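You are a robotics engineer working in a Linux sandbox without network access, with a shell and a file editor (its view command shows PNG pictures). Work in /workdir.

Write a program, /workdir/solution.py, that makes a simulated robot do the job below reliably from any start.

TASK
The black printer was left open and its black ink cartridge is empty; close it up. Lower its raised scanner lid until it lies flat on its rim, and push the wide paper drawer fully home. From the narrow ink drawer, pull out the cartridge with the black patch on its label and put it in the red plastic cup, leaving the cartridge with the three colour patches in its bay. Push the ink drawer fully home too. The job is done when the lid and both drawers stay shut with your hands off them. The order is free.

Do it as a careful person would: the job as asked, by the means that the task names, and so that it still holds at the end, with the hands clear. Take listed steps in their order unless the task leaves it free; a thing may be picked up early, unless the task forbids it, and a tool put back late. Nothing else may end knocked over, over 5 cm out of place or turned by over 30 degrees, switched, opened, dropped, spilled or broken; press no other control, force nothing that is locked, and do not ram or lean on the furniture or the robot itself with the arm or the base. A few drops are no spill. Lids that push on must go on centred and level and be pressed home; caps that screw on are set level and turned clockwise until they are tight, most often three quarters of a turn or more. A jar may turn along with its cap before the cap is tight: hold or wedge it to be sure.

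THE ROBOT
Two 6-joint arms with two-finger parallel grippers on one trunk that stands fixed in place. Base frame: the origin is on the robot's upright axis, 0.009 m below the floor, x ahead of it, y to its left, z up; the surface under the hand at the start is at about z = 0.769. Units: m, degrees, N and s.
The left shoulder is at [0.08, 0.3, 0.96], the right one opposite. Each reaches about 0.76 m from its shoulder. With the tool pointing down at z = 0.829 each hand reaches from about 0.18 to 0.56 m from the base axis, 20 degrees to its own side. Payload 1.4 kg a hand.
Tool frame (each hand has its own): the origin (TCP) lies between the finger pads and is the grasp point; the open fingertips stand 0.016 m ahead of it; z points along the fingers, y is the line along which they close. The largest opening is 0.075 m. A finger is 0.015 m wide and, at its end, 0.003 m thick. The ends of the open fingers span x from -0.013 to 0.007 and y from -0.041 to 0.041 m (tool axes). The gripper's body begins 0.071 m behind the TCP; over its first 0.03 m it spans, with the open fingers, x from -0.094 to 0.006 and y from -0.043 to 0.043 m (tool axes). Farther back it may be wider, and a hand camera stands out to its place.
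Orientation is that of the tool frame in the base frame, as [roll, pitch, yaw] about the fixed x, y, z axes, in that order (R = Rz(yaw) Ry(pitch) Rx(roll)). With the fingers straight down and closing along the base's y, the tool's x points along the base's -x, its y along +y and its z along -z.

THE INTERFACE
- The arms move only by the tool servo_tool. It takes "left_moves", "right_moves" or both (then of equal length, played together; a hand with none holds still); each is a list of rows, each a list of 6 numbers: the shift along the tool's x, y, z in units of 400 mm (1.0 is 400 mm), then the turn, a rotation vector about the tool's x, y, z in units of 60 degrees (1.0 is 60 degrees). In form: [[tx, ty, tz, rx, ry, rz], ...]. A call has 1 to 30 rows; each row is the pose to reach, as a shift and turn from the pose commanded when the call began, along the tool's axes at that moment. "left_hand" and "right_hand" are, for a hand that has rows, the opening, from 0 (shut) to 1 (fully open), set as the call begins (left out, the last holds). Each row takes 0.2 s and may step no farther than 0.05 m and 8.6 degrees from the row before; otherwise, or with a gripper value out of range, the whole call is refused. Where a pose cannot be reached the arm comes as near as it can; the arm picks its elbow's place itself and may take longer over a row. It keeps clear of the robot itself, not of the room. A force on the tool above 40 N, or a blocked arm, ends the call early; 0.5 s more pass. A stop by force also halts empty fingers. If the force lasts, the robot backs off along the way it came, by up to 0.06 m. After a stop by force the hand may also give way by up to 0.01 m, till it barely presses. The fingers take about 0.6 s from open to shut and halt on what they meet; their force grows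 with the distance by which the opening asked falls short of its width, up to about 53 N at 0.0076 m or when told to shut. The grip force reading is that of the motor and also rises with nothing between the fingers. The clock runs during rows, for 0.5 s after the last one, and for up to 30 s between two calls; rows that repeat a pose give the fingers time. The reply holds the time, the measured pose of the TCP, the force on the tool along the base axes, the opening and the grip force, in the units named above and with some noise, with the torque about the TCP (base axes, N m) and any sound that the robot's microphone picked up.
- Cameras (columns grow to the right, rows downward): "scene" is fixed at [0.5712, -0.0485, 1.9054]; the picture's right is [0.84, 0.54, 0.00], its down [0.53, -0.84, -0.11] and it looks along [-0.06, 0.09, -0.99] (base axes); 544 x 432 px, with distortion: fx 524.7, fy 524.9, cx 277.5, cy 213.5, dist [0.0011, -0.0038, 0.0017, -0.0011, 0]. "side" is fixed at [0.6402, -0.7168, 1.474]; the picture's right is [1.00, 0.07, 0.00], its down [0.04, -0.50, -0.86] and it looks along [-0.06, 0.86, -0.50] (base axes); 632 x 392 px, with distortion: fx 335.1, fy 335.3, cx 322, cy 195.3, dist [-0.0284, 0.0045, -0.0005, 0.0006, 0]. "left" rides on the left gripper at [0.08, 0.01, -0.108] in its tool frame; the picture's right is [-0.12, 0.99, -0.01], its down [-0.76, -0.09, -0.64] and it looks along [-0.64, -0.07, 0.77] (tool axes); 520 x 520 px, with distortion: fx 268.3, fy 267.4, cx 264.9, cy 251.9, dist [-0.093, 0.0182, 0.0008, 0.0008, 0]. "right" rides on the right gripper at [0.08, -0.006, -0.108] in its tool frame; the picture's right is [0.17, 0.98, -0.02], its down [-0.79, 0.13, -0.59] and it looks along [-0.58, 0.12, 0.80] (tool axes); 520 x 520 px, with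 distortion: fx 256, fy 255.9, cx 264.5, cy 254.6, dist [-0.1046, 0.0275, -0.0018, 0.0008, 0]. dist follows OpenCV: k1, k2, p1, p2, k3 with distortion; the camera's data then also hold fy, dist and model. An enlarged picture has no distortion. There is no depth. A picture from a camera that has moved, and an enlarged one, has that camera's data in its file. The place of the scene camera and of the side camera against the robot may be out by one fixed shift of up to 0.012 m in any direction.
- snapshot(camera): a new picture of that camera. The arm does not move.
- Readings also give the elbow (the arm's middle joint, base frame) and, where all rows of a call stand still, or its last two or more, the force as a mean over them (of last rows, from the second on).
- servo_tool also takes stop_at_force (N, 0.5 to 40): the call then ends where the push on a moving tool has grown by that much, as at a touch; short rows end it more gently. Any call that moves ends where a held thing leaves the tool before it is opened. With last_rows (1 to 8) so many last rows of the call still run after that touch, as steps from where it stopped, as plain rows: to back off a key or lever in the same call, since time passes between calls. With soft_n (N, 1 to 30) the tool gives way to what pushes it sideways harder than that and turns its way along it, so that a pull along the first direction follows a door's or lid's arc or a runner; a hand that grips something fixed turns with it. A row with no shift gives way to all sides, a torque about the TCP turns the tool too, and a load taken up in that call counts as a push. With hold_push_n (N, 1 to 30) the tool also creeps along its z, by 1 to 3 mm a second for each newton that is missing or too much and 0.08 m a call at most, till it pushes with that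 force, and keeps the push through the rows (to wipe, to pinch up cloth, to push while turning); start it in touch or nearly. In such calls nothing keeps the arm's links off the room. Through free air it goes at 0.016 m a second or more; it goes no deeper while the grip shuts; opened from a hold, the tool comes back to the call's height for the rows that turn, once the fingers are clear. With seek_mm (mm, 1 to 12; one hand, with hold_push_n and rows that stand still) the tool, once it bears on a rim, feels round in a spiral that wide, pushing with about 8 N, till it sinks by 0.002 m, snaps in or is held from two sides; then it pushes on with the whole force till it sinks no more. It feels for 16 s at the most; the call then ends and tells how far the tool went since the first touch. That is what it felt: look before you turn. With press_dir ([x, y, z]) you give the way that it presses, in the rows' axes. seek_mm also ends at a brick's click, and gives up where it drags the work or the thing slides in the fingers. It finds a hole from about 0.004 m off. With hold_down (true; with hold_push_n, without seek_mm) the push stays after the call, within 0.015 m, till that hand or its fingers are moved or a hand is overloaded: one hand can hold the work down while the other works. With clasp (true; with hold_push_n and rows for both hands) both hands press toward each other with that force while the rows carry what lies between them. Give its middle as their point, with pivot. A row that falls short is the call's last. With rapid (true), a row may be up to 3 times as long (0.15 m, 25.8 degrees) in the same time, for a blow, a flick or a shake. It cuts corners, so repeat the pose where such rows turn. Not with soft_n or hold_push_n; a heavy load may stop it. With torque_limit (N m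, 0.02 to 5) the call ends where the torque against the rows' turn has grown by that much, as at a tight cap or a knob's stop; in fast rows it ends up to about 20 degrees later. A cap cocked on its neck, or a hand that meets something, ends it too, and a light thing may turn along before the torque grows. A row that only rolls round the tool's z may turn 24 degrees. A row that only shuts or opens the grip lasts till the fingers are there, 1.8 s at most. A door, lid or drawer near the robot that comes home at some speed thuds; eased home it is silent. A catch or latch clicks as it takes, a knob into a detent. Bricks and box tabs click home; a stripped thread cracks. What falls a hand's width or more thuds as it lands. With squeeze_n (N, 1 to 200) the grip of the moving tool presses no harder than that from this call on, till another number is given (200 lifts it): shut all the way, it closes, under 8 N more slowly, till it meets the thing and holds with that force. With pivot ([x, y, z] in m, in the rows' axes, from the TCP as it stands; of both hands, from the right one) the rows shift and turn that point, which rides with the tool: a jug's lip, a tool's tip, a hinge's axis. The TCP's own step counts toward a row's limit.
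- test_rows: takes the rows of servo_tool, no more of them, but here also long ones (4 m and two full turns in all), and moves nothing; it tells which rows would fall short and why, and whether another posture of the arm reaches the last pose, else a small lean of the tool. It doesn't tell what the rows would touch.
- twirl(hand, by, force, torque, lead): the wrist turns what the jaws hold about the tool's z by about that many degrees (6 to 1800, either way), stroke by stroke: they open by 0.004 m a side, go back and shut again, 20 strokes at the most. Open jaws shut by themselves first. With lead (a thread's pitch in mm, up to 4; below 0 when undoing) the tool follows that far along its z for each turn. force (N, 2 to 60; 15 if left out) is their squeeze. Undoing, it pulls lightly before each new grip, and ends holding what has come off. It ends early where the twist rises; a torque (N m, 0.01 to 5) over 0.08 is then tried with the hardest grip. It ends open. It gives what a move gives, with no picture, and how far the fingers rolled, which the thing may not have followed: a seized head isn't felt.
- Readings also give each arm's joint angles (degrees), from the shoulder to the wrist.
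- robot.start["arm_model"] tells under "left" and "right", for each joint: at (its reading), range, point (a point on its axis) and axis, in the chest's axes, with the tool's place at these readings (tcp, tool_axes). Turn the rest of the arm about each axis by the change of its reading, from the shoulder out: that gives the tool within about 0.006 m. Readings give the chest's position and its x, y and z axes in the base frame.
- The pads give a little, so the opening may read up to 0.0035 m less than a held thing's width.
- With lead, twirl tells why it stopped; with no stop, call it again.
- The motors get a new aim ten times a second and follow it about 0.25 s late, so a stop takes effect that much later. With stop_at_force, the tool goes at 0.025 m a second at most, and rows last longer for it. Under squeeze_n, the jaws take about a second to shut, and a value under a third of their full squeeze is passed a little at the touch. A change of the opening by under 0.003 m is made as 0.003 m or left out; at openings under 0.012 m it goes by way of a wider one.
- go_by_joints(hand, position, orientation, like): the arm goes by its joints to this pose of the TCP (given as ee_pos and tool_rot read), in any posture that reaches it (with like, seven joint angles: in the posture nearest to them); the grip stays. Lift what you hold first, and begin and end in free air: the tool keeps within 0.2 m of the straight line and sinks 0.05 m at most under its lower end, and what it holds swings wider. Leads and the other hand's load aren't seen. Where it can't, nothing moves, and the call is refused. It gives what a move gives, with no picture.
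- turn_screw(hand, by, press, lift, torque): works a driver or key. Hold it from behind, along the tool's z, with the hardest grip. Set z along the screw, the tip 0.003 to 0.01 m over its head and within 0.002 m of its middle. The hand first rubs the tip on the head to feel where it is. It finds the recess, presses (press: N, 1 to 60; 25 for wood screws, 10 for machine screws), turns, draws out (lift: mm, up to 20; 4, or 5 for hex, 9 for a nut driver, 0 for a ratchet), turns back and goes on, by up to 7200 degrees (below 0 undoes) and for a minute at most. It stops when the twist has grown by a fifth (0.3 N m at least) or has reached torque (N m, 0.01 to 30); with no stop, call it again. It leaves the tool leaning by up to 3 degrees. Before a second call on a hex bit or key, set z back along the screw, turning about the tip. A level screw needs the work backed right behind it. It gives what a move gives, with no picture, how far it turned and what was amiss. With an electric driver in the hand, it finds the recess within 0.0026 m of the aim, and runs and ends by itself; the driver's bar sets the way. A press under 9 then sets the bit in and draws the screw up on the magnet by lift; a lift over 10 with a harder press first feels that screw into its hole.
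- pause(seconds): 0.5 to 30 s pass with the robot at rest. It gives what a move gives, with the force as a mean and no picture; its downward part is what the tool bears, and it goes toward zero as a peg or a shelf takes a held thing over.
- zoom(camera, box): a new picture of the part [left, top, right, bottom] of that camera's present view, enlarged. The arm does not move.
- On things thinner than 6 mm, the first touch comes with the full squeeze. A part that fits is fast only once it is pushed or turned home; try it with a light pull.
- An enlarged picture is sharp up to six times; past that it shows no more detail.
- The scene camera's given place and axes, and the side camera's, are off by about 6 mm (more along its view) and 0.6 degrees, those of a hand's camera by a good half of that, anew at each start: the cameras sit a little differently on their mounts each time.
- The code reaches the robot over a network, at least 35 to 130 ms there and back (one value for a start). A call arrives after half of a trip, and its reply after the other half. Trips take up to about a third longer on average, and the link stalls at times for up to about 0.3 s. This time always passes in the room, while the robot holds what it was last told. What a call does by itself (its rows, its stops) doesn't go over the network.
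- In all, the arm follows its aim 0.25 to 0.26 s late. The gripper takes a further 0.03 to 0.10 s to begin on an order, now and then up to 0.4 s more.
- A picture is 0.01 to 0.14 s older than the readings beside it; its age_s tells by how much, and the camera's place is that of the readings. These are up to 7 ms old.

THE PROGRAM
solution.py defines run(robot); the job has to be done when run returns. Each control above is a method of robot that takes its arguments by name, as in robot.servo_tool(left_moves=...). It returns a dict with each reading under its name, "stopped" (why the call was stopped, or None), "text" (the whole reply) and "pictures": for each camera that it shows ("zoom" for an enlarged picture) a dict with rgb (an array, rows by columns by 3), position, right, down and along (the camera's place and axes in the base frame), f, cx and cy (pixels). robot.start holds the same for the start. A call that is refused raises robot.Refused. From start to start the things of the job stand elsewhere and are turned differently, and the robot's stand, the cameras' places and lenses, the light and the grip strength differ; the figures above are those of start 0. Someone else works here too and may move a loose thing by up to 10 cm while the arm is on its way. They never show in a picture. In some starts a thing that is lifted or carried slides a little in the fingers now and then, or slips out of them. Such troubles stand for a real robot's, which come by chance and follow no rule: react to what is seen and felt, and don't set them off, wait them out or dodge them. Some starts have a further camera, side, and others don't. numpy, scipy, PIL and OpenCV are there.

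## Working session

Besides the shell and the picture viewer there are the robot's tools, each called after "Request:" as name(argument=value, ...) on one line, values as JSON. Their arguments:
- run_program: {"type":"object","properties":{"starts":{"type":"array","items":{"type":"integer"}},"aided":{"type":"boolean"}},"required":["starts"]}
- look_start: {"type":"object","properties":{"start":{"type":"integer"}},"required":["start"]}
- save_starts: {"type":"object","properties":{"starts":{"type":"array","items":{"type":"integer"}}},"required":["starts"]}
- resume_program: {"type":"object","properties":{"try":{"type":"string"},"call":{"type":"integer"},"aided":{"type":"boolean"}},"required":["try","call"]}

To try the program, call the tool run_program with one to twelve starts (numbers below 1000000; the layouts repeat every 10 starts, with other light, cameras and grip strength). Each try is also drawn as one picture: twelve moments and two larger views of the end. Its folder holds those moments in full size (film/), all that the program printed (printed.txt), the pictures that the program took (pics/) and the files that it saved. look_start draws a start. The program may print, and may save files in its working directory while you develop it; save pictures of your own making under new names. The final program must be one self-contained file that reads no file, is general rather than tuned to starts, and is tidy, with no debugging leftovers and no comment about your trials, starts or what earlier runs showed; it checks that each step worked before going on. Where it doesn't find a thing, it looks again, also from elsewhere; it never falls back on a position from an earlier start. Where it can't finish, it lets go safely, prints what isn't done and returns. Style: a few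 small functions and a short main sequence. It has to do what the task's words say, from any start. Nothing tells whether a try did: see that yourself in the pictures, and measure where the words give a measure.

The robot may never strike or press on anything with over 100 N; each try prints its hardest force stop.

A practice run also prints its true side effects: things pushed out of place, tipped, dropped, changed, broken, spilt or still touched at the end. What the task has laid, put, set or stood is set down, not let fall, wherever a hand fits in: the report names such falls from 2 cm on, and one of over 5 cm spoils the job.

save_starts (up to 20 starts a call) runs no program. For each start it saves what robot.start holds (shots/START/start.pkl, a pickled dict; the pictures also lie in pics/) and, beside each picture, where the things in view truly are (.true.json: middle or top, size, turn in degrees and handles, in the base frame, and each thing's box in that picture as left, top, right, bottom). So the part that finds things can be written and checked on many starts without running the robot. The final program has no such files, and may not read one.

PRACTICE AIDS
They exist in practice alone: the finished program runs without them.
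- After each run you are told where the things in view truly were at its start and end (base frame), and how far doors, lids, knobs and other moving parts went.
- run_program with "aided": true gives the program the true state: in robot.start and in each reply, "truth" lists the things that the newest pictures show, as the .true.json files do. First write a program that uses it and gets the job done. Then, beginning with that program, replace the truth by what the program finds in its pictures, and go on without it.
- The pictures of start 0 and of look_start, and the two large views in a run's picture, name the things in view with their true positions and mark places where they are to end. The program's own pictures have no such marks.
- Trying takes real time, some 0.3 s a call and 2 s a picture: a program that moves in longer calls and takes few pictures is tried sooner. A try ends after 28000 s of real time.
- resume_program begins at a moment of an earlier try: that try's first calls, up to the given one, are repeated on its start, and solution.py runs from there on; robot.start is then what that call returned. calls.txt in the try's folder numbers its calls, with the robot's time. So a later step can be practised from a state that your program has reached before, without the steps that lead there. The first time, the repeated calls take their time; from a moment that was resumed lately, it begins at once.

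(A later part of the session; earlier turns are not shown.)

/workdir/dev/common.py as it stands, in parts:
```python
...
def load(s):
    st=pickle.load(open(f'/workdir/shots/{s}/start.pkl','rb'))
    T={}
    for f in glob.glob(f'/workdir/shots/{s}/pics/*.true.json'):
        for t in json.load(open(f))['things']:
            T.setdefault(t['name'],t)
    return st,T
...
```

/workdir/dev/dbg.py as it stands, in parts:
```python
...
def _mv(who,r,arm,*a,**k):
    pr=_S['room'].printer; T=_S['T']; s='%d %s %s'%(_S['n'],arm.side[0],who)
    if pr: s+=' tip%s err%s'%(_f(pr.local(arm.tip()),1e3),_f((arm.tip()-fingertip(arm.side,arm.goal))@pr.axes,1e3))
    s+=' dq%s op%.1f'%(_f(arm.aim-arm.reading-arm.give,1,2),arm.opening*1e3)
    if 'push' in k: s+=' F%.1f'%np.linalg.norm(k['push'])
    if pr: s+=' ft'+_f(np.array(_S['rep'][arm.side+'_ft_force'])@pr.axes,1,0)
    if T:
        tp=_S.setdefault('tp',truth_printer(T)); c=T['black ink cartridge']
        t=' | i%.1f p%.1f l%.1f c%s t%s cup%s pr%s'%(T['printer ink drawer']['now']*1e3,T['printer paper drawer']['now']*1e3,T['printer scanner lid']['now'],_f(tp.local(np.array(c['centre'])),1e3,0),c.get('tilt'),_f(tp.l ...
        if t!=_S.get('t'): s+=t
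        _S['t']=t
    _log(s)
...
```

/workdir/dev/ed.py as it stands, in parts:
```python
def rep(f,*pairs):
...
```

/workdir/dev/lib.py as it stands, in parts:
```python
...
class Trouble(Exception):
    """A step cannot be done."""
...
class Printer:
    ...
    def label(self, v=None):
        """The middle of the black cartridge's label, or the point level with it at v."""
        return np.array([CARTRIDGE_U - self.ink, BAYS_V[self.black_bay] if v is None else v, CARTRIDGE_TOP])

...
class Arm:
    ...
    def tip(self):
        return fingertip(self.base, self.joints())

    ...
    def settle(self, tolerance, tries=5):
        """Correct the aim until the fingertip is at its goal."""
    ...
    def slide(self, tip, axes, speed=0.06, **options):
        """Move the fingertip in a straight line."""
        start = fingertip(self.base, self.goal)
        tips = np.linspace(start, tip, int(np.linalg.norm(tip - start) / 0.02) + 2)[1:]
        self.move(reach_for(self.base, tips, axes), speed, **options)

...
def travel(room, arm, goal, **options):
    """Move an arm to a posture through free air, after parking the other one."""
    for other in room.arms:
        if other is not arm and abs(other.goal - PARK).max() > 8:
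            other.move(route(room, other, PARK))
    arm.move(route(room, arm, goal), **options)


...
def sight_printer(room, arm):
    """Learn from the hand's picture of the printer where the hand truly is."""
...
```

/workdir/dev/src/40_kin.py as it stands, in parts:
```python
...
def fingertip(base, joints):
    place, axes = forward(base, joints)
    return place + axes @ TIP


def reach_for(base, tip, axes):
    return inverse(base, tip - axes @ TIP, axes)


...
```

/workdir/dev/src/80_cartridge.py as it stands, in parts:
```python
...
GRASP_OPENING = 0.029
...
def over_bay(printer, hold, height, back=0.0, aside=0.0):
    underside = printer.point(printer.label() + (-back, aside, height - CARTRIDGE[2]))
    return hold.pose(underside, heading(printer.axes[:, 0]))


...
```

```bash
cd /workdir/dev; cat src/70_push.py src/80_cartridge.py src/90_run.py; cat ed.py summ.py f.sh mk.sh
```

```text
# ---------------------------------------------------------------- shutting the lid and drawers

LEAD_IN = {"ink": 0.022, "paper": 0.018, "lid": 0.03}
MOST_PUSH = 30


def push_posture(printer, base, part, x, gap):
    """The posture that pushes a part at a gap; x holds v, the tool's angles at home and their change till open."""
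    angles = x[..., 1:4] + np.clip(gap / max(printer.gap(part), 0.05), 0, 1) * x[..., 4:7]
    axes = tool_axes(heading(printer.axes[:, 0]) + angles[..., 0], angles[..., 1], angles[..., 2])
    return reach_for(base, printer.push_spot(part, x[..., 0], gap)[0], axes)


def plan_push(room, arm, part, strip):
    """Cost and parameters of the easiest way for an arm to shut a part with its closed fingers."""
    printer, full = room.printer, room.printer.gap(part)
    way = printer.push_spot(part, 0, 0)[1]
    ahead = 0.02 if part == "lid" else 0.005  # the pushed part itself may come this much nearer

    def cost(x):
        strains = []
        for gap in (full + LEAD_IN[part], full, full / 2, 0):
            joints = push_posture(printer, arm.base, part, x, gap)
            state = printer.with_gap(part, np.clip(gap - ahead, 0, full))
            strains.append(strain(state, room.cup, arm.base, joints, hand_balls(0)))
        pressing = give(arm.base, joints, 20 * way)
        return (np.max(strains, axis=0) + np.maximum(3 - joint_room(joints + pressing), 0) / 20
                + np.sum((pressing / 70) ** 2, axis=1) + np.sum((x[:, 4:] / 130) ** 2, axis=1) + (x[:, 3] / 600) ** 2)

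    return plan(cost, (strip[0], -60, 10, -140, -30, -35, -35), (strip[1], 60, 75, 140, 30, 35, 35))


def press_home(printer, arm, part, x):
    """Follow a part with the fingertip, pushing as hard as it resists, until it clicks. Gives the gap left."""
    gaps = np.arange(-0.04, printer.gap(part) + 0.08, 0.01)
    spots, ways = map(np.array, zip(*(printer.push_spot(part, x[0], gap) for gap in gaps)))
    asked, force = printer.gap(part) + LEAD_IN[part], 0.0
    for _ in range(80):
        gap = np.interp(0, np.sum((arm.tip() - spots) * ways, axis=1), gaps)
        arm.clicked &= gap < 0.02
        if arm.clicked or force == MOST_PUSH or gap < -0.015:
            break
        way = printer.push_spot(part, 0, gap)[1]
        softness = (fingertip(arm.base, arm.joints() + give(arm.base, arm.joints(), way)) - arm.tip()) @ way
        force = np.clip(force + np.clip(0.8 * (gap - asked) / softness, -10, 2.5), 0, MOST_PUSH)
        near_an_end = gap < 0.035 or gap > printer.gap(part) - 0.01
        asked = gap - (0.007 if near_an_end else 0.018)
        arm.move([push_posture(printer, arm.base, part, x, asked)], 0.02 if near_an_end else 0.05, push=force * way)
    return gap


def shut(room, part):
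    """Push "ink", "paper" or "lid" home and back off."""
    options = [(*plan_push(room, arm, part, strip), arm)
               for arm in room.arms if arm.sightings for strip in PUSH_STRIPS_V[part]]
    cost, x, arm = min(options, key=lambda option: option[0])
    if cost > 1.6:
        raise Trouble("no arm reaches it")
    printer = room.printer
    travel(room, arm, push_posture(printer, arm.base, part, x, printer.gap(part) + LEAD_IN[part]), speed=0.12, opening=0)
    arm.settle(0.002)
    gap = press_home(printer, arm, part, x)
    latched = arm.clicked
    room.printer = printer.with_gap(part, 0 if latched else max(gap, 0))
    arm.move([push_posture(printer, arm.base, part, x, gap + back) for back in (0, 0.035)], 0.06)
    if not latched:
        raise Trouble("it did not click home")


# ---------------------------------------------------------------- the cartridge

GRASP_OPENING = 0.029
GRASP_DEPTH = 0.0105


class Hold:
    """How a hand holds the cartridge: the tool's tilt that keeps it level, and the fingertip from its underside."""

    def __init__(self, tilt, ahead, above=CARTRIDGE[2] - GRASP_DEPTH):
        self.tilt, self.ahead, self.above = tilt, ahead, above

    def pose(self, underside, yaw):
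        """Fingertip and tool axes that put the middle of the cartridge's underside at a point."""
        forward_way = turn(np.multiply.outer(yaw, UP))[..., 0]
        return underside + np.asarray(self.ahead)[..., None] * forward_way + self.above * UP, tool_axes(yaw, self.tilt)


def over_bay(printer, hold, height, back=0.0, aside=0.0):
    underside = printer.point(printer.label() + (-back, aside, height - CARTRIDGE[2]))
    return hold.pose(underside, heading(printer.axes[:, 0]))


def plan_grasp(room, arm):
    """Cost and hold of the easiest way for an arm to pull the cartridge, as near its middle as may be."""
    def cost(x):
        poses = [over_bay(room.printer, Hold(*x.T), height, aside=0.002) for height in (0, 0.06)]
        strains = room.strain(arm, np.array([reach_for(arm.base, *pose) for pose in poses]), hand_balls(GRASP_OPENING))
        return strains.sum(axis=0) + 5 * np.maximum(strains[0] - 0.6, 0) + ((x[:, 0] - 48) / 12) ** 2 + 80 * abs(x[:, 1] - 0.004)

    least, best = plan(cost, (40, -0.014), (58, 0.004))
    return least, Hold(*best)


def plan_cup(room, arm, hold):
    """Cost and heading of the easiest way for an arm to hold the cartridge into the cup."""
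    def cost(x):
        postures = np.array([reach_for(arm.base, *hold.pose(room.cup.rim + h * UP, x[:, 0])) for h in (0.05, -0.03)])
        strains = strain(room.printer, None, arm.base, postures, hand_balls(GRASP_OPENING))
        return strains.max(axis=0) + (postures[1, :, 4] / 150) ** 2

    least, (yaw,) = plan(cost, [-150], [150])
    return least, yaw


def check_hold(arm):
    arm.loaded = bool(abs(arm.opening - CARTRIDGE[1]) < 0.005)
    if not arm.loaded:
        raise Trouble("the cartridge is not between the fingers")


def pull_cartridge(room):
    """Grip the black cartridge across its width and draw it up out of its bay. Gives the arm and its hold."""
    printer = room.printer
    options = [(*plan_grasp(room, arm), arm) for arm in room.arms if arm.sightings]
    _, hold, arm = min(options, key=lambda option: option[0] + plan_cup(room, option[2], option[1])[0])
    outward = np.sign(BAYS_V[printer.black_bay] - INK_V)
    travel(room, arm, reach_for(arm.base, *over_bay(printer, hold, 0.09, back=0.025)), opening=GRASP_OPENING, rest=3)
    sight_printer(room, arm)
    arm.slide(*over_bay(printer, hold, 0.035 + 0.002 * (hold.tilt - 40), 0.004, 0.001 * outward), rest=2)
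    sight_printer(room, arm)
    # The inner finger enters midway between the cartridges, and moves over as its thicker part follows.
    for height, aside, tolerance in np.array([(28, 1, 3), (18, 1, 1.5), (9, 1.5, 2.5), (0, 2.8, 2.5)]) / 1000:
        arm.slide(*over_bay(printer, hold, height, 0, aside * outward), 0.03)
        arm.settle(tolerance)
    arm.move(opening=0, rest=3)
    check_hold(arm)
    low = arm.tip()[2]
    for height in np.arange(0.012, 0.13, 0.01):
        arm.slide(*over_bay(printer, hold, height), 0.03)
        if arm.tip()[2] > low + 0.042:
            break
    arm.slide(*over_bay(printer, hold, 0.075, 0.015, -0.005), 0.04)
    check_hold(arm)
    printer.ink = 0.1
    return arm, hold


def put_in_cup(room, arm, hold):
    for _ in range(5):
        _, yaw = plan_cup(room, arm, hold)
        travel(room, arm, reach_for(arm.base, *hold.pose(room.cup.rim + 0.045 * UP, yaw)), speed=0.1, rest=3)
        check_hold(arm)
        expected, seen = room.cup, cup_in(arm.view(), room.printer.origin[2], room.cup.size)
        room.cup = seen or find_cup(room)
        if seen and np.linalg.norm(seen.rim - expected.rim) < 0.025:
            break
    arm.slide(*hold.pose(room.cup.rim + 0.016 * UP, yaw), rest=2)
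    room.cup = cup_in(arm.view(), room.printer.origin[2], room.cup.size) or room.cup
    arm.slide(*hold.pose(room.cup.rim + 0.008 * UP, yaw))
    arm.settle(0.0025)
    for height in (-0.002, -0.012, -0.021, -0.029):
        arm.slide(*hold.pose(room.cup.rim + height * UP, yaw), 0.03)
        if arm.tip()[2] > fingertip(arm.base, arm.goal)[2] + 0.005:
            break
    arm.move([arm.joints()], opening=0.034, rest=3)
    arm.loaded = False
    arm.slide(*hold.pose(room.cup.rim + 0.025 * UP, yaw), rest=2)
    arm.view()


def run(robot):
    room = Room(robot)
    for arm in room.arms:
        park_and_calibrate(arm)
    room.printer = find_printer(room)
    room.cup = find_cup(room)
    survey(room)
    try:
        put_in_cup(room, *pull_cartridge(room))
    except Trouble as trouble:
        print(trouble)
        for arm in room.arms:
            arm.view()
            travel(room, arm, PARK)
        room.view('scene', room.view('scene').box(room.printer.point(grid((-0.25, 0.01), (-0.4, 0.0), (0.02,)))))
        return
    for part in ("ink", "paper", "lid"):
        try:
            shut(room, part)
        except Trouble as trouble:
            print(part, trouble)
    for arm in room.arms:
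        travel(room, arm, PARK)
    view = room.view('scene')
    room.view('scene', view.box(room.printer.point(grid((-0.11, 0.01), (-0.2, 0.13), (0.02, 0.11)))))
def rep(f,*pairs):
    p='/workdir/dev/src/'+[x for x in __import__('os').listdir('/workdir/dev/src') if x.startswith(f)][0] if f[0].isdigit() else f
    s=open(p).read()
    for pr in pairs:
        if len(pr)==2:
            assert pr[0] in s,pr[0]; s=s.replace(pr[0],pr[1])
        else:
            a=s.index(pr[0]); b=s.index(pr[1],a+1) if pr[1] else len(s); s=s[:a]+pr[2]+s[b:]
    open(p,'w').write(s)
import sys,glob,re
for d in sorted(glob.glob(f'/workdir/runs/{sys.argv[1]}_*'),key=lambda d:int(d.split('start')[1])):
    L=open(d+'/out.txt').read().split('\n'); print('==',d.split('/')[-1],open(d+'/printed.txt').read().strip()[-200:] if glob.glob(d+'/printed.txt') else '')
    c=None; last=None; o=[]; cups=[]; F=[]
    for i,l in enumerate(L):
        m=re.search(r' c\[([^]]*)\] t(\d+) cup\[([^]]*)\]',l)
        if m:
            c=[float(x) for x in m[1].split()]+[float(m[2])]; k=[int(x) for x in m[3].split()]
            if not cups or max(abs(a-b) for a,b in zip(k,cups[-1][1]))>2: cups.append((l.split()[0],k))
        t=re.search(r'tip\[([^]]*)\] err\[([^]]*)\].* op([-\d.]+)',l)
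        if t and c and re.search('pull|put|pick|carry|lower',l) and float(t[3])<26:
            tip=[float(x) for x in t[1].split()]; r=[round(c[j]-tip[j]) for j in range(3)]+[round(c[3]),round(float(t[3]))]
            if not last or max(abs(a-b) for a,b in zip(r,last))>4: o.append(f"{l.split()[0]}{l.split()[1]} {l.split()[2][:4]} z{c[2]:.0f}{r}"); last=r
        if 'heard' in l:
            n=L[i+1]; f=re.search(r' F([\d.]+)',n); t=re.search(r'tip\[([^]]*)\]',n); F.append(l.split(':')[1]+(' F'+f[1] if f else '')+(' [%d %d %d]'%tuple(round(float(x)) for x in t[1].split()) if t else ''))
        if 'STOP' in l or 'cup None' in l or 'mount False' in l or 'Error' in l: print('  ',l[:150])
    if o: print('  ',' '.join(o).replace(', ',' '),'| cup',' '.join(f'{n}{k}' for n,k in cups).replace(',',''))
    print('  ',*F)
sed -E 's/ dq\[[^]]*\]//; s/pull_cartridge/pull/; s/put_in_cup/put/; s/ pr\[-?0 -?0 -?0\]//; s/np.float64//'
cd /workdir/dev; cat src/*.py > lib.py; cat lib.py dbg.py > ../solution.py; python3 -m py_compile ../solution.py; wc -l lib.py
```

```bash
cd /workdir/dev; sed -i 's/fingertip(arm.side,arm.goal)/fingertip(arm.base,arm.goal)/' dbg.py; sh mk.sh
```

```text
1021 lib.py
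```

Request:
run_program(starts=[9], aided=true)

```text
start 9: the program ran to its end; ended at 83 s after 59 calls; force stops 0; side effects: none; picture: runs/011_start9/film.png
truly, at the start (base frame, m): printer scanner lid middle [0.817, -0.041, 0.965], turned to 25.1 degrees (shut 0.0, open 70.0); printer paper drawer middle [0.739, 0.044, 0.769], slid to 0.08 (shut 0.0, open 0.29); black ink cartridge middle [0.562, 0.027, 0.802], turned 43.0 degrees; plastic cup middle [0.346, -0.123, 0.795], turned -28.0 degrees; printer ink drawer middle [0.554, 0.013, 0.791], slid to 0.1 (shut 0.0, open 0.1); perforated monitor riser middle [0.438, -0.355, 0.812], turned -121.0 degrees; statement envelope middle [0.393, -0.413, 0.76], turned -155.0 degrees; printer cord middle [0.606, -0.509, 0.767]; colour ink cartridge middle [0.54, 0.006, 0.802], turned -137.0 degrees; printer head clean key middle [0.663, 0.085, 0.866], slid to -0.0 (shut 0.0, open 0.003); printer test page key middle [0.683, 0.104, 0.866], slid to -0.0 (shut 0.0, open 0.003); printer scan key middle [0.704, 0.123, 0.866], slid to -0.0 (shut 0.0, open 0.003); printer photo key middle [0.725, 0.142, 0.866], slid to -0.0 (shut 0.0, open 0.003); printer copy key middle [0.745, 0.161, 0.866], slid to -0.0 (shut 0.0, open 0.003); printer power key middle [0.766, 0.18, 0.866], slid to -0.0 (shut 0.0, open 0.003); power adapter middle [0.722, 0.433, 0.704], turned -80.0 degrees
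truly, at the end (base frame, m): printer scanner lid middle [0.821, -0.043, 0.964], turned to 24.8 degrees (shut 0.0, open 70.0); printer paper drawer middle [0.743, 0.041, 0.769], slid to 0.08 (shut 0.0, open 0.29); black ink cartridge middle [0.567, 0.022, 0.802], turned 43.0 degrees; plastic cup middle [0.346, -0.123, 0.795], turned -28.0 degrees; printer ink drawer middle [0.558, 0.009, 0.791], slid to 0.1 (shut 0.0, open 0.1); perforated monitor riser middle [0.438, -0.355, 0.812], turned -121.0 degrees; statement envelope middle [0.393, -0.413, 0.76], turned -155.0 degrees; printer head clean key middle [0.667, 0.081, 0.866], slid to -0.0 (shut 0.0, open 0.003); colour ink cartridge middle [0.544, 0.001, 0.802], turned -137.0 degrees
truly, parts that move: printer scanner lid turns from 0 (shut) to 70 (open) degrees: 25.1 at the start, 24.8 to 25.1 on the way, 24.8 at the end; printer paper drawer slides from 0 (shut) to 290 (open) mm: 80 at the start, 80 to 80 on the way, 80 at the end; printer ink drawer slides from 0 (shut) to 100 (open) mm: 100 at the start, 100 to 100 on the way, 100 at the end; printer head clean key slides from 0 (shut) to 3 (open) mm: -0 at the start, -0 to -0 on the way, -0 at the end; printer test page key slides from 0 (shut) to 3 (open) mm: -0 at the start, -0 to -0 on the way, -0 at the end; printer scan key slides from 0 (shut) to 3 (open) mm: -0 at the start, -0 to -0 on the way, -0 at the end; printer photo key slides from 0 (shut) to 3 (open) mm: -0 at the start, -0 to -0 on the way, -0 at the end; printer copy key slides from 0 (shut) to 3 (open) mm: -0 at the start, -0 to -0 on the way, -0 at the end
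the cartridge is not between the fingers
```

```bash
cd /workdir/dev; sed -n '/plan plan_grasp/,$p' ../runs/011_start9/out.txt | sh f.sh | head -70
```

```text
  plan plan_grasp 0.76 [51.12 0.00]
  plan plan_grasp 73.92 [46.00 0.00]
  plan plan_cup 0.00 [-61.03]
  plan plan_cup 0.08 [67.82]
24 r pull/travel tip[43.6 -522.5 279.4] err[-0.4 0.6 2.8] op28.6 ft[0 2 3]
25 l pull/travel tip[-70.3 -143.0 144.6] err[-1.6 -1.4 -0.9] op29.3 ft[-5 -2 -1]
  view 11 sight_printer left
  fit [100.0 80.2] [0.97 0.91 1.00 1.00]
  learn surprise [-3.4 -0.3 1.0] [0.4 0.0 1.0] offs [0.5 -0.4 0.6 -1.1 0.8 -1.0] shift [-10 9 7]
27 l pull/slide tip[-48.5 -141.2 112.6] err[-0.9 -0.6 -0.2] op29.3 ft[-5 -1 1]
  view 12 sight_printer left
  fit [100.1 80.3] [0.94 0.91 1.00 1.00]
  learn surprise [0.2 0.4 -0.2] [0.4 0.1 0.8] offs [0.6 -0.2 0.5 -1.1 0.9 -1.0] shift [-11 8 7]
29 l pull/slide tip[-45.3 -141.4 92.5] err[-1.5 -0.8 9.0] op29.1 ft[-4 0 8]
35 l pull/slide tip[-45.3 -141.1 91.8] err[-1.5 -0.5 18.3] op29.1 ft[-9 -2 10] | i100.0 p80.0 l25.0 c[-47 -141 43] t0 cup[-83 -402 36] pr[0 -1 0]
41 l pull/slide tip[-45.4 -140.8 91.3] err[-1.6 -0.7 26.8] op29.0 ft[-10 -3 12] | i100.0 p80.0 l24.9 c[-47 -141 43] t0 cup[-83 -402 36] pr[1 -1 0]
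47 l pull/slide tip[-41.7 -140.2 91.3] err[2.1 -1.4 35.8] op29.0 ft[-13 -4 13] | i100.0 p80.0 l24.9 c[-42 -141 43] t0 cup[-83 -402 36] pr[3 -2 0]
53 l pull tip[-39.1 -125.8 91.5] err[4.7 13.0 36.0] op0.0 ft[-9 1 11] | i100.0 p80.0 l24.8 c[-40 -141 43] t0 cup[-83 -402 36] pr[4 -4 0]
  view 13 run left
55 l run/travel tip[-399.0 -128.4 279.7] err[-0.9 0.5 2.2] op0.0 ft[1 2 1]
  view 14 run right
57 r run/travel tip[43.6 -522.5 279.4] err[-0.4 0.6 2.8] op28.6 ft[0 2 2]
  view 15 run scene
  view 16 run scene
cpu 10.219406234
```

```bash
cd /workdir/dev; cat > e.py <<'EOF'
from ed import rep
rep('10',("HINGE = np","PANEL_U = -0.042  # the key panel's front edge, which overhangs beside the ink drawer\nHINGE = np"))
rep('40',("((-0.042, -0.124, 0.087), (0, 0.124, 0.1))","((PANEL_U, -0.124, 0.087), (0, 0.124, 0.1))"),("min(axis=-1)\n\n\n\ndef strain","min(axis=-1)\n\n\ndef strain"))
rep('20',("ends\n\n\n\ndef lid","ends\n\n\ndef lid"))
rep('80',("        return strains.sum(axis=0) + 5 * np.maximum(strains[0] - 0.6, 0) + ((x[:, 0] - 48) / 12) ** 2 + 80 * abs(x[:, 1] - 0.004)",
"        unusual = ((x[:, 0] - 48) / 12) ** 2 + 80 * abs(x[:, 1] - 0.004)\n        return strains.sum(axis=0) + 5 * np.maximum(strains[0] - 0.6, 0) + unusual"),
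("    travel(room, arm, reach_for(arm.base, *over_bay(printer, hold, 0.09","    arm.move(opening=0, rest=3)",
'''    back = max(printer.label()[0] + hold.ahead - PANEL_U + 0.014, 0.004)
    travel(room, arm, reach_for(arm.base, *over_bay(printer, hold, 0.09, back + 0.02)), opening=GRASP_OPENING, rest=3)
    sight_printer(room, arm)
    arm.slide(*over_bay(printer, hold, 0.035 + 0.002 * (hold.tilt - 40), back, 0.001 * outward), rest=2)
    sight_printer(room, arm)
    # The inner finger enters midway between the cartridges, and moves over as its thicker part follows.
    for height, aside, tolerance in np.array([(28, 1, 3), (18, 1, 1.5), (9, 1.5, 2.5), (0, 2.8, 2.5)]) / 1000:
        arm.slide(*over_bay(printer, hold, height, back * height / 0.028, aside * outward), 0.03)
        if arm.lag()[2] > 0.007:
            raise Trouble("the fingers do not get down beside the cartridge")
        arm.settle(tolerance)
'''),
("        if arm.tip()[2] > fingertip(arm.base, arm.goal)[2] + 0.005:","        if arm.lag()[2] > 0.005:"))
rep('50',("    def move(self",'''    def lag(self):
        """From the fingertip's goal to where it is."""
        return self.tip() - fingertip(self.base, self.goal)

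    def move(self'''),("np.linalg.norm(fingertip(self.base, self.goal) - self.tip())","np.linalg.norm(self.lag())"))
EOF
python3 e.py; sh mk.sh; python3 - <<'EOF'
import json,glob
for s in range(20):
    T={t['name']:t for f in glob.glob(f'/workdir/shots/{s}/pics/*scene*.true.json') for t in (lambda d:d if isinstance(d,list) else d['things'])(json.load(open(f)))}
    print(s,T['printer ink drawer']['now'],T['printer paper drawer']['now'],T['printer scanner lid']['now'],end=' | ')
EOF
```

```text
1028 lib.py
0 0.0966 0.08 28.0 | 1 0.0932 0.08 28.5 | 2 0.0933 0.08 30.0 | 3 0.0961 0.08 27.1 | 4 0.0929 0.08 30.0 | 5 0.1 0.08 35.5 | 6 0.1 0.08 32.2 | 7 0.0925 0.08 32.3 | 8 0.1 0.08 34.2 | 9 0.1 0.08 25.1 | 10 0.0966 0.08 28.0 | 11 0.0932 0.08 28.5 | 12 0.0933 0.08 30.0 | 13 0.0961 0.08 27.1 | 14 0.0929 0.08 30.0 | 15 0.1 0.08 35.5 | 16 0.1 0.08 32.2 | 17 0.0925 0.08 32.3 | 18 0.1 0.08 34.2 | 19 0.1 0.08 25.1 | 
```

Request:
run_program(starts=[9], aided=true)

```text
start 9: the program ran to its end; ended at 191 s after 118 calls; force stops 0; side effects: none; picture: runs/012_start9/film.png
truly, at the start (base frame, m): printer scanner lid middle [0.817, -0.041, 0.965], turned to 25.1 degrees (shut 0.0, open 70.0); printer paper drawer middle [0.739, 0.044, 0.769], slid to 0.08 (shut 0.0, open 0.29); black ink cartridge middle [0.562, 0.027, 0.802], turned 43.0 degrees; plastic cup middle [0.346, -0.123, 0.795], turned -28.0 degrees; printer ink drawer middle [0.554, 0.013, 0.791], slid to 0.1 (shut 0.0, open 0.1); perforated monitor riser middle [0.438, -0.355, 0.812], turned -121.0 degrees; statement envelope middle [0.393, -0.413, 0.76], turned -155.0 degrees; printer cord middle [0.606, -0.509, 0.767]; colour ink cartridge middle [0.54, 0.006, 0.802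], turned -137.0 degrees; printer head clean key middle [0.663, 0.085, 0.866], slid to -0.0 (shut 0.0, open 0.003); printer test page key middle [0.683, 0.104, 0.866], slid to -0.0 (shut 0.0, open 0.003); printer scan key middle [0.704, 0.123, 0.866], slid to -0.0 (shut 0.0, open 0.003); printer photo key middle [0.725, 0.142, 0.866], slid to -0.0 (shut 0.0, open 0.003); printer copy key middle [0.745, 0.161, 0.866], slid to -0.0 (shut 0.0, open 0.003); printer power key middle [0.766, 0.18, 0.866], slid to -0.0 (shut 0.0, open 0.003); power adapter middle [0.722, 0.433, 0.704], turned -80.0 degrees
truly, at the end (base frame, m): printer scanner lid middle [0.806, -0.029, 0.896], turned to -0.0 degrees (shut 0.0, open 70.0); printer paper drawer middle [0.793, -0.015, 0.769], slid to 0.0 (shut 0.0, open 0.29); black ink cartridge middle [0.341, -0.118, 0.816], turned 33.0 degrees; plastic cup middle [0.34, -0.118, 0.795], turned -31.0 degrees; printer ink drawer middle [0.622, -0.06, 0.791], slid to 0.0 (shut 0.0, open 0.1); perforated monitor riser middle [0.438, -0.355, 0.812], turned -121.0 degrees; statement envelope middle [0.393, -0.413, 0.76], turned -155.0 degrees; colour ink cartridge middle [0.608, -0.068, 0.802], turned -137.0 degrees; printer head clean key middle [0.663, 0.085, 0.866], slid to -0.0 (shut 0.0, open 0.003); printer test page key middle [0.683, 0.104, 0.866], slid to -0.0 (shut 0.0, open 0.003); printer cord middle [0.606, -0.509, 0.767]
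truly, parts that move: printer scanner lid turns from 0 (shut) to 70 (open) degrees: 25.1 at the start, -0 to 25.1 on the way, -0 at the end; printer paper drawer slides from 0 (shut) to 290 (open) mm: 80 at the start, -0 to 80 on the way, 0 at the end; printer ink drawer slides from 0 (shut) to 100 (open) mm: 100 at the start, -0 to 100 on the way, 0 at the end; printer head clean key slides from 0 (shut) to 3 (open) mm: -0 at the start, -0 to -0 on the way, -0 at the end; printer test page key slides from 0 (shut) to 3 (open) mm: -0 at the start, -0 to -0 on the way, -0 at the end; printer scan key slides from 0 (shut) to 3 (open) mm: -0 at the start, -0 to -0 on the way, -0 at the end; printer photo key slides from 0 (shut) to 3 (open) mm: -0 at the start, -0 to -0 on the way, -0 at the end; printer copy key slides from 0 (shut) to 3 (open) mm: -0 at the start, -0 to -0 on the way, -0 at the end
```

```bash
cd /workdir/dev; sed -n '/plan plan_grasp/,/plan plan_push/p' ../runs/012_start9/out.txt | sh f.sh | cut -c1-150 | head -60; python3 summ.py 012
```

```text
  plan plan_grasp 0.76 [50.78 0.00]
  plan plan_grasp 74.14 [45.93 0.00]
  plan plan_cup 0.00 [-60.78]
  plan plan_cup 0.08 [67.59]
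24 r pull/travel tip[43.0 -524.4 277.4] err[-1.3 -1.1 1.1] op28.6 ft[0 3 4]
25 l pull/travel tip[-77.8 -143.4 143.8] err[-1.8 -1.8 -1.7] op29.3 ft[-5 -2 -0]
  view 11 sight_printer left
  fit [99.9 80.3] [1.00 0.91 1.00 1.00]
  learn surprise [-3.3 -0.2 0.4] [0.3 -0.1 1.0] offs [0.5 -0.4 0.6 -1.0 0.7 -1.0] shift [-10 9 6]
27 l pull/slide tip[-56.6 -141.3 111.4] err[-0.7 -0.7 -0.7] op29.3 ft[-4 -1 1]
  view 12 sight_printer left
  fit [100.0 80.4] [0.97 0.91 1.00 1.00]
  learn surprise [0.1 0.4 -0.2] [0.3 -0.1 0.8] offs [0.6 -0.3 0.5 -1.2 0.8 -1.0] shift [-11 9 7]
29 l pull/slide tip[-56.6 -142.4 83.6] err[-0.6 -1.8 0.1] op29.3 ft[-1 1 2]
30 l pull/slide tip[-52.2 -141.1 73.3] err[-0.5 -0.5 -0.2] op29.3 ft[-5 -2 1]
31 l pull/slide tip[-48.1 -140.6 64.8] err[-0.3 -0.5 0.3] op29.3 ft[-5 -2 1]
32 l pull/slide tip[-44.0 -139.5 56.4] err[-0.0 -0.7 0.9] op29.3 ft[-6 -2 1]
33 l pull tip[-43.2 -140.4 56.7] err[0.7 -1.6 1.2] op21.1 ft[-6 -3 1] | i99.8 p80.0 l25.1 c[-46 -141 43] t1 cup[-83 -402 36]
34 l pull/slide tip[-43.7 -140.8 58.1] err[0.3 0.8 -9.4] op21.1 ft[3 1 -6] | i100.0 p80.0 l25.1 c[-47 -141 44] t1 cup[-83 -402 36]
35 l pull/slide tip[-44.8 -141.3 61.8] err[-0.8 0.3 -15.7] op21.0 ft[3 1 -7] | i100.0 p80.0 l25.1 c[-48 -142 47] t1 cup[-83 -402 36]
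36 l pull/slide tip[-44.7 -141.1 72.6] err[-0.8 0.5 -14.9] op21.0 ft[3 0 -7] | i100.0 p80.0 l25.0 c[-48 -142 58] t1 cup[-83 -402 36]
37 l pull/slide tip[-44.8 -140.8 82.0] err[-0.9 0.8 -15.5] op21.1 ft[3 1 -8] | i100.0 p80.0 l25.0 c[-48 -142 67] t1 cup[-83 -402 36]
38 l pull/slide tip[-45.1 -141.0 104.1] err[-1.2 0.6 -3.4] op21.1 ft[-1 0 -3] | i100.0 p80.0 l25.0 c[-48 -142 90] t1 cup[-83 -402 36]
39 l pull/slide tip[-60.9 -147.5 124.6] err[-2.0 -0.9 -5.9] op21.1 ft[4 2 -1] | i100.0 p80.0 l25.0 c[-63 -151 111] t1 cup[-83 -402 36]
  plan plan_cup 0.00 [-59.75]
  plan route 0.02 [2.76 1.05 2.38 2.57 -2.31 1.63]
40 l put/travel tip[-84.3 -403.1 145.6] err[-2.8 -1.3 -3.9] op21.1 ft[4 0 -1] | i100.0 p80.0 l25.0 c[-92 -402 130] t1 cup[-83 -402 36]
  view 13 put left
  cup ('[-80.3 -402.3 5.5]', (0.994))
42 l put/slide tip[-80.5 -403.2 121.8] err[-3.2 -0.3 -4.1] op21.1 ft[-0 0 2] | i100.0 p80.0 l25.0 c[-89 -402 107] t1 cup[-83 -402 36]
  view 14 put left
  cup ('[-83.1 -401.5 5.0]', (0.994))
44 l put/slide tip[-83.8 -402.2 112.9] err[-3.7 0.0 -4.7] op21.1 ft[0 -1 2] | i100.0 p80.0 l25.0 c[-91 -402 98] t1 cup[-83 -402 36]
46 l put/slide tip[-82.7 -401.1 105.5] err[-2.6 1.0 -2.0] op21.1 ft[-0 -0 2] | i100.0 p80.0 l25.0 c[-91 -402 91] t1 cup[-85 -403 36]
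47 l put/slide tip[-83.1 -401.4 94.3] err[-3.0 0.8 -3.2] op21.1 ft[1 -0 2] | i100.0 p80.0 l25.0 c[-91 -402 79] t1 cup[-88 -403 36]
48 l put/slide tip[-82.8 -401.7 85.2] err[-2.7 0.5 -3.3] op21.1 ft[-0 -0 2] | i100.0 p80.0 l25.0 c[-91 -402 70] t1 cup[-89 -403 36]
49 l put/slide tip[-83.1 -402.0 76.9] err[-2.9 0.2 -3.6] op21.1 ft[0 -0 3] | i100.0 p80.0 l25.0 c[-91 -402 62] t1 cup[-91 -403 36]
50 l put tip[-85.0 -402.2 75.2] err[-1.9 -0.2 -1.7] op34.2 ft[-1 -0 1] | i100.0 p80.0 l25.0 c[-90 -402 57] t2 cup[-91 -403 36]
51 l put/slide tip[-81.1 -401.8 133.4] err[-0.9 0.4 -1.1] op34.2 ft[-1 0 -2]
  view 15 put left
  plan plan_push 0.22 [-0.16 -4.94 69.45 63.63 -4.86 -3.21 -1.79]
== 012_start9 
   33l pull z43[-3 -1 -14 1 21] 40l put_ z130[-8 1 -16 1 21] | cup 1[-83 -402 36] 47[-88 -403 36] 49[-91 -403 36]
    click F1.8 [-3 -164 52]  click F2.1 [-15 -93 15]  click F9.8 [21 -162 146]
```

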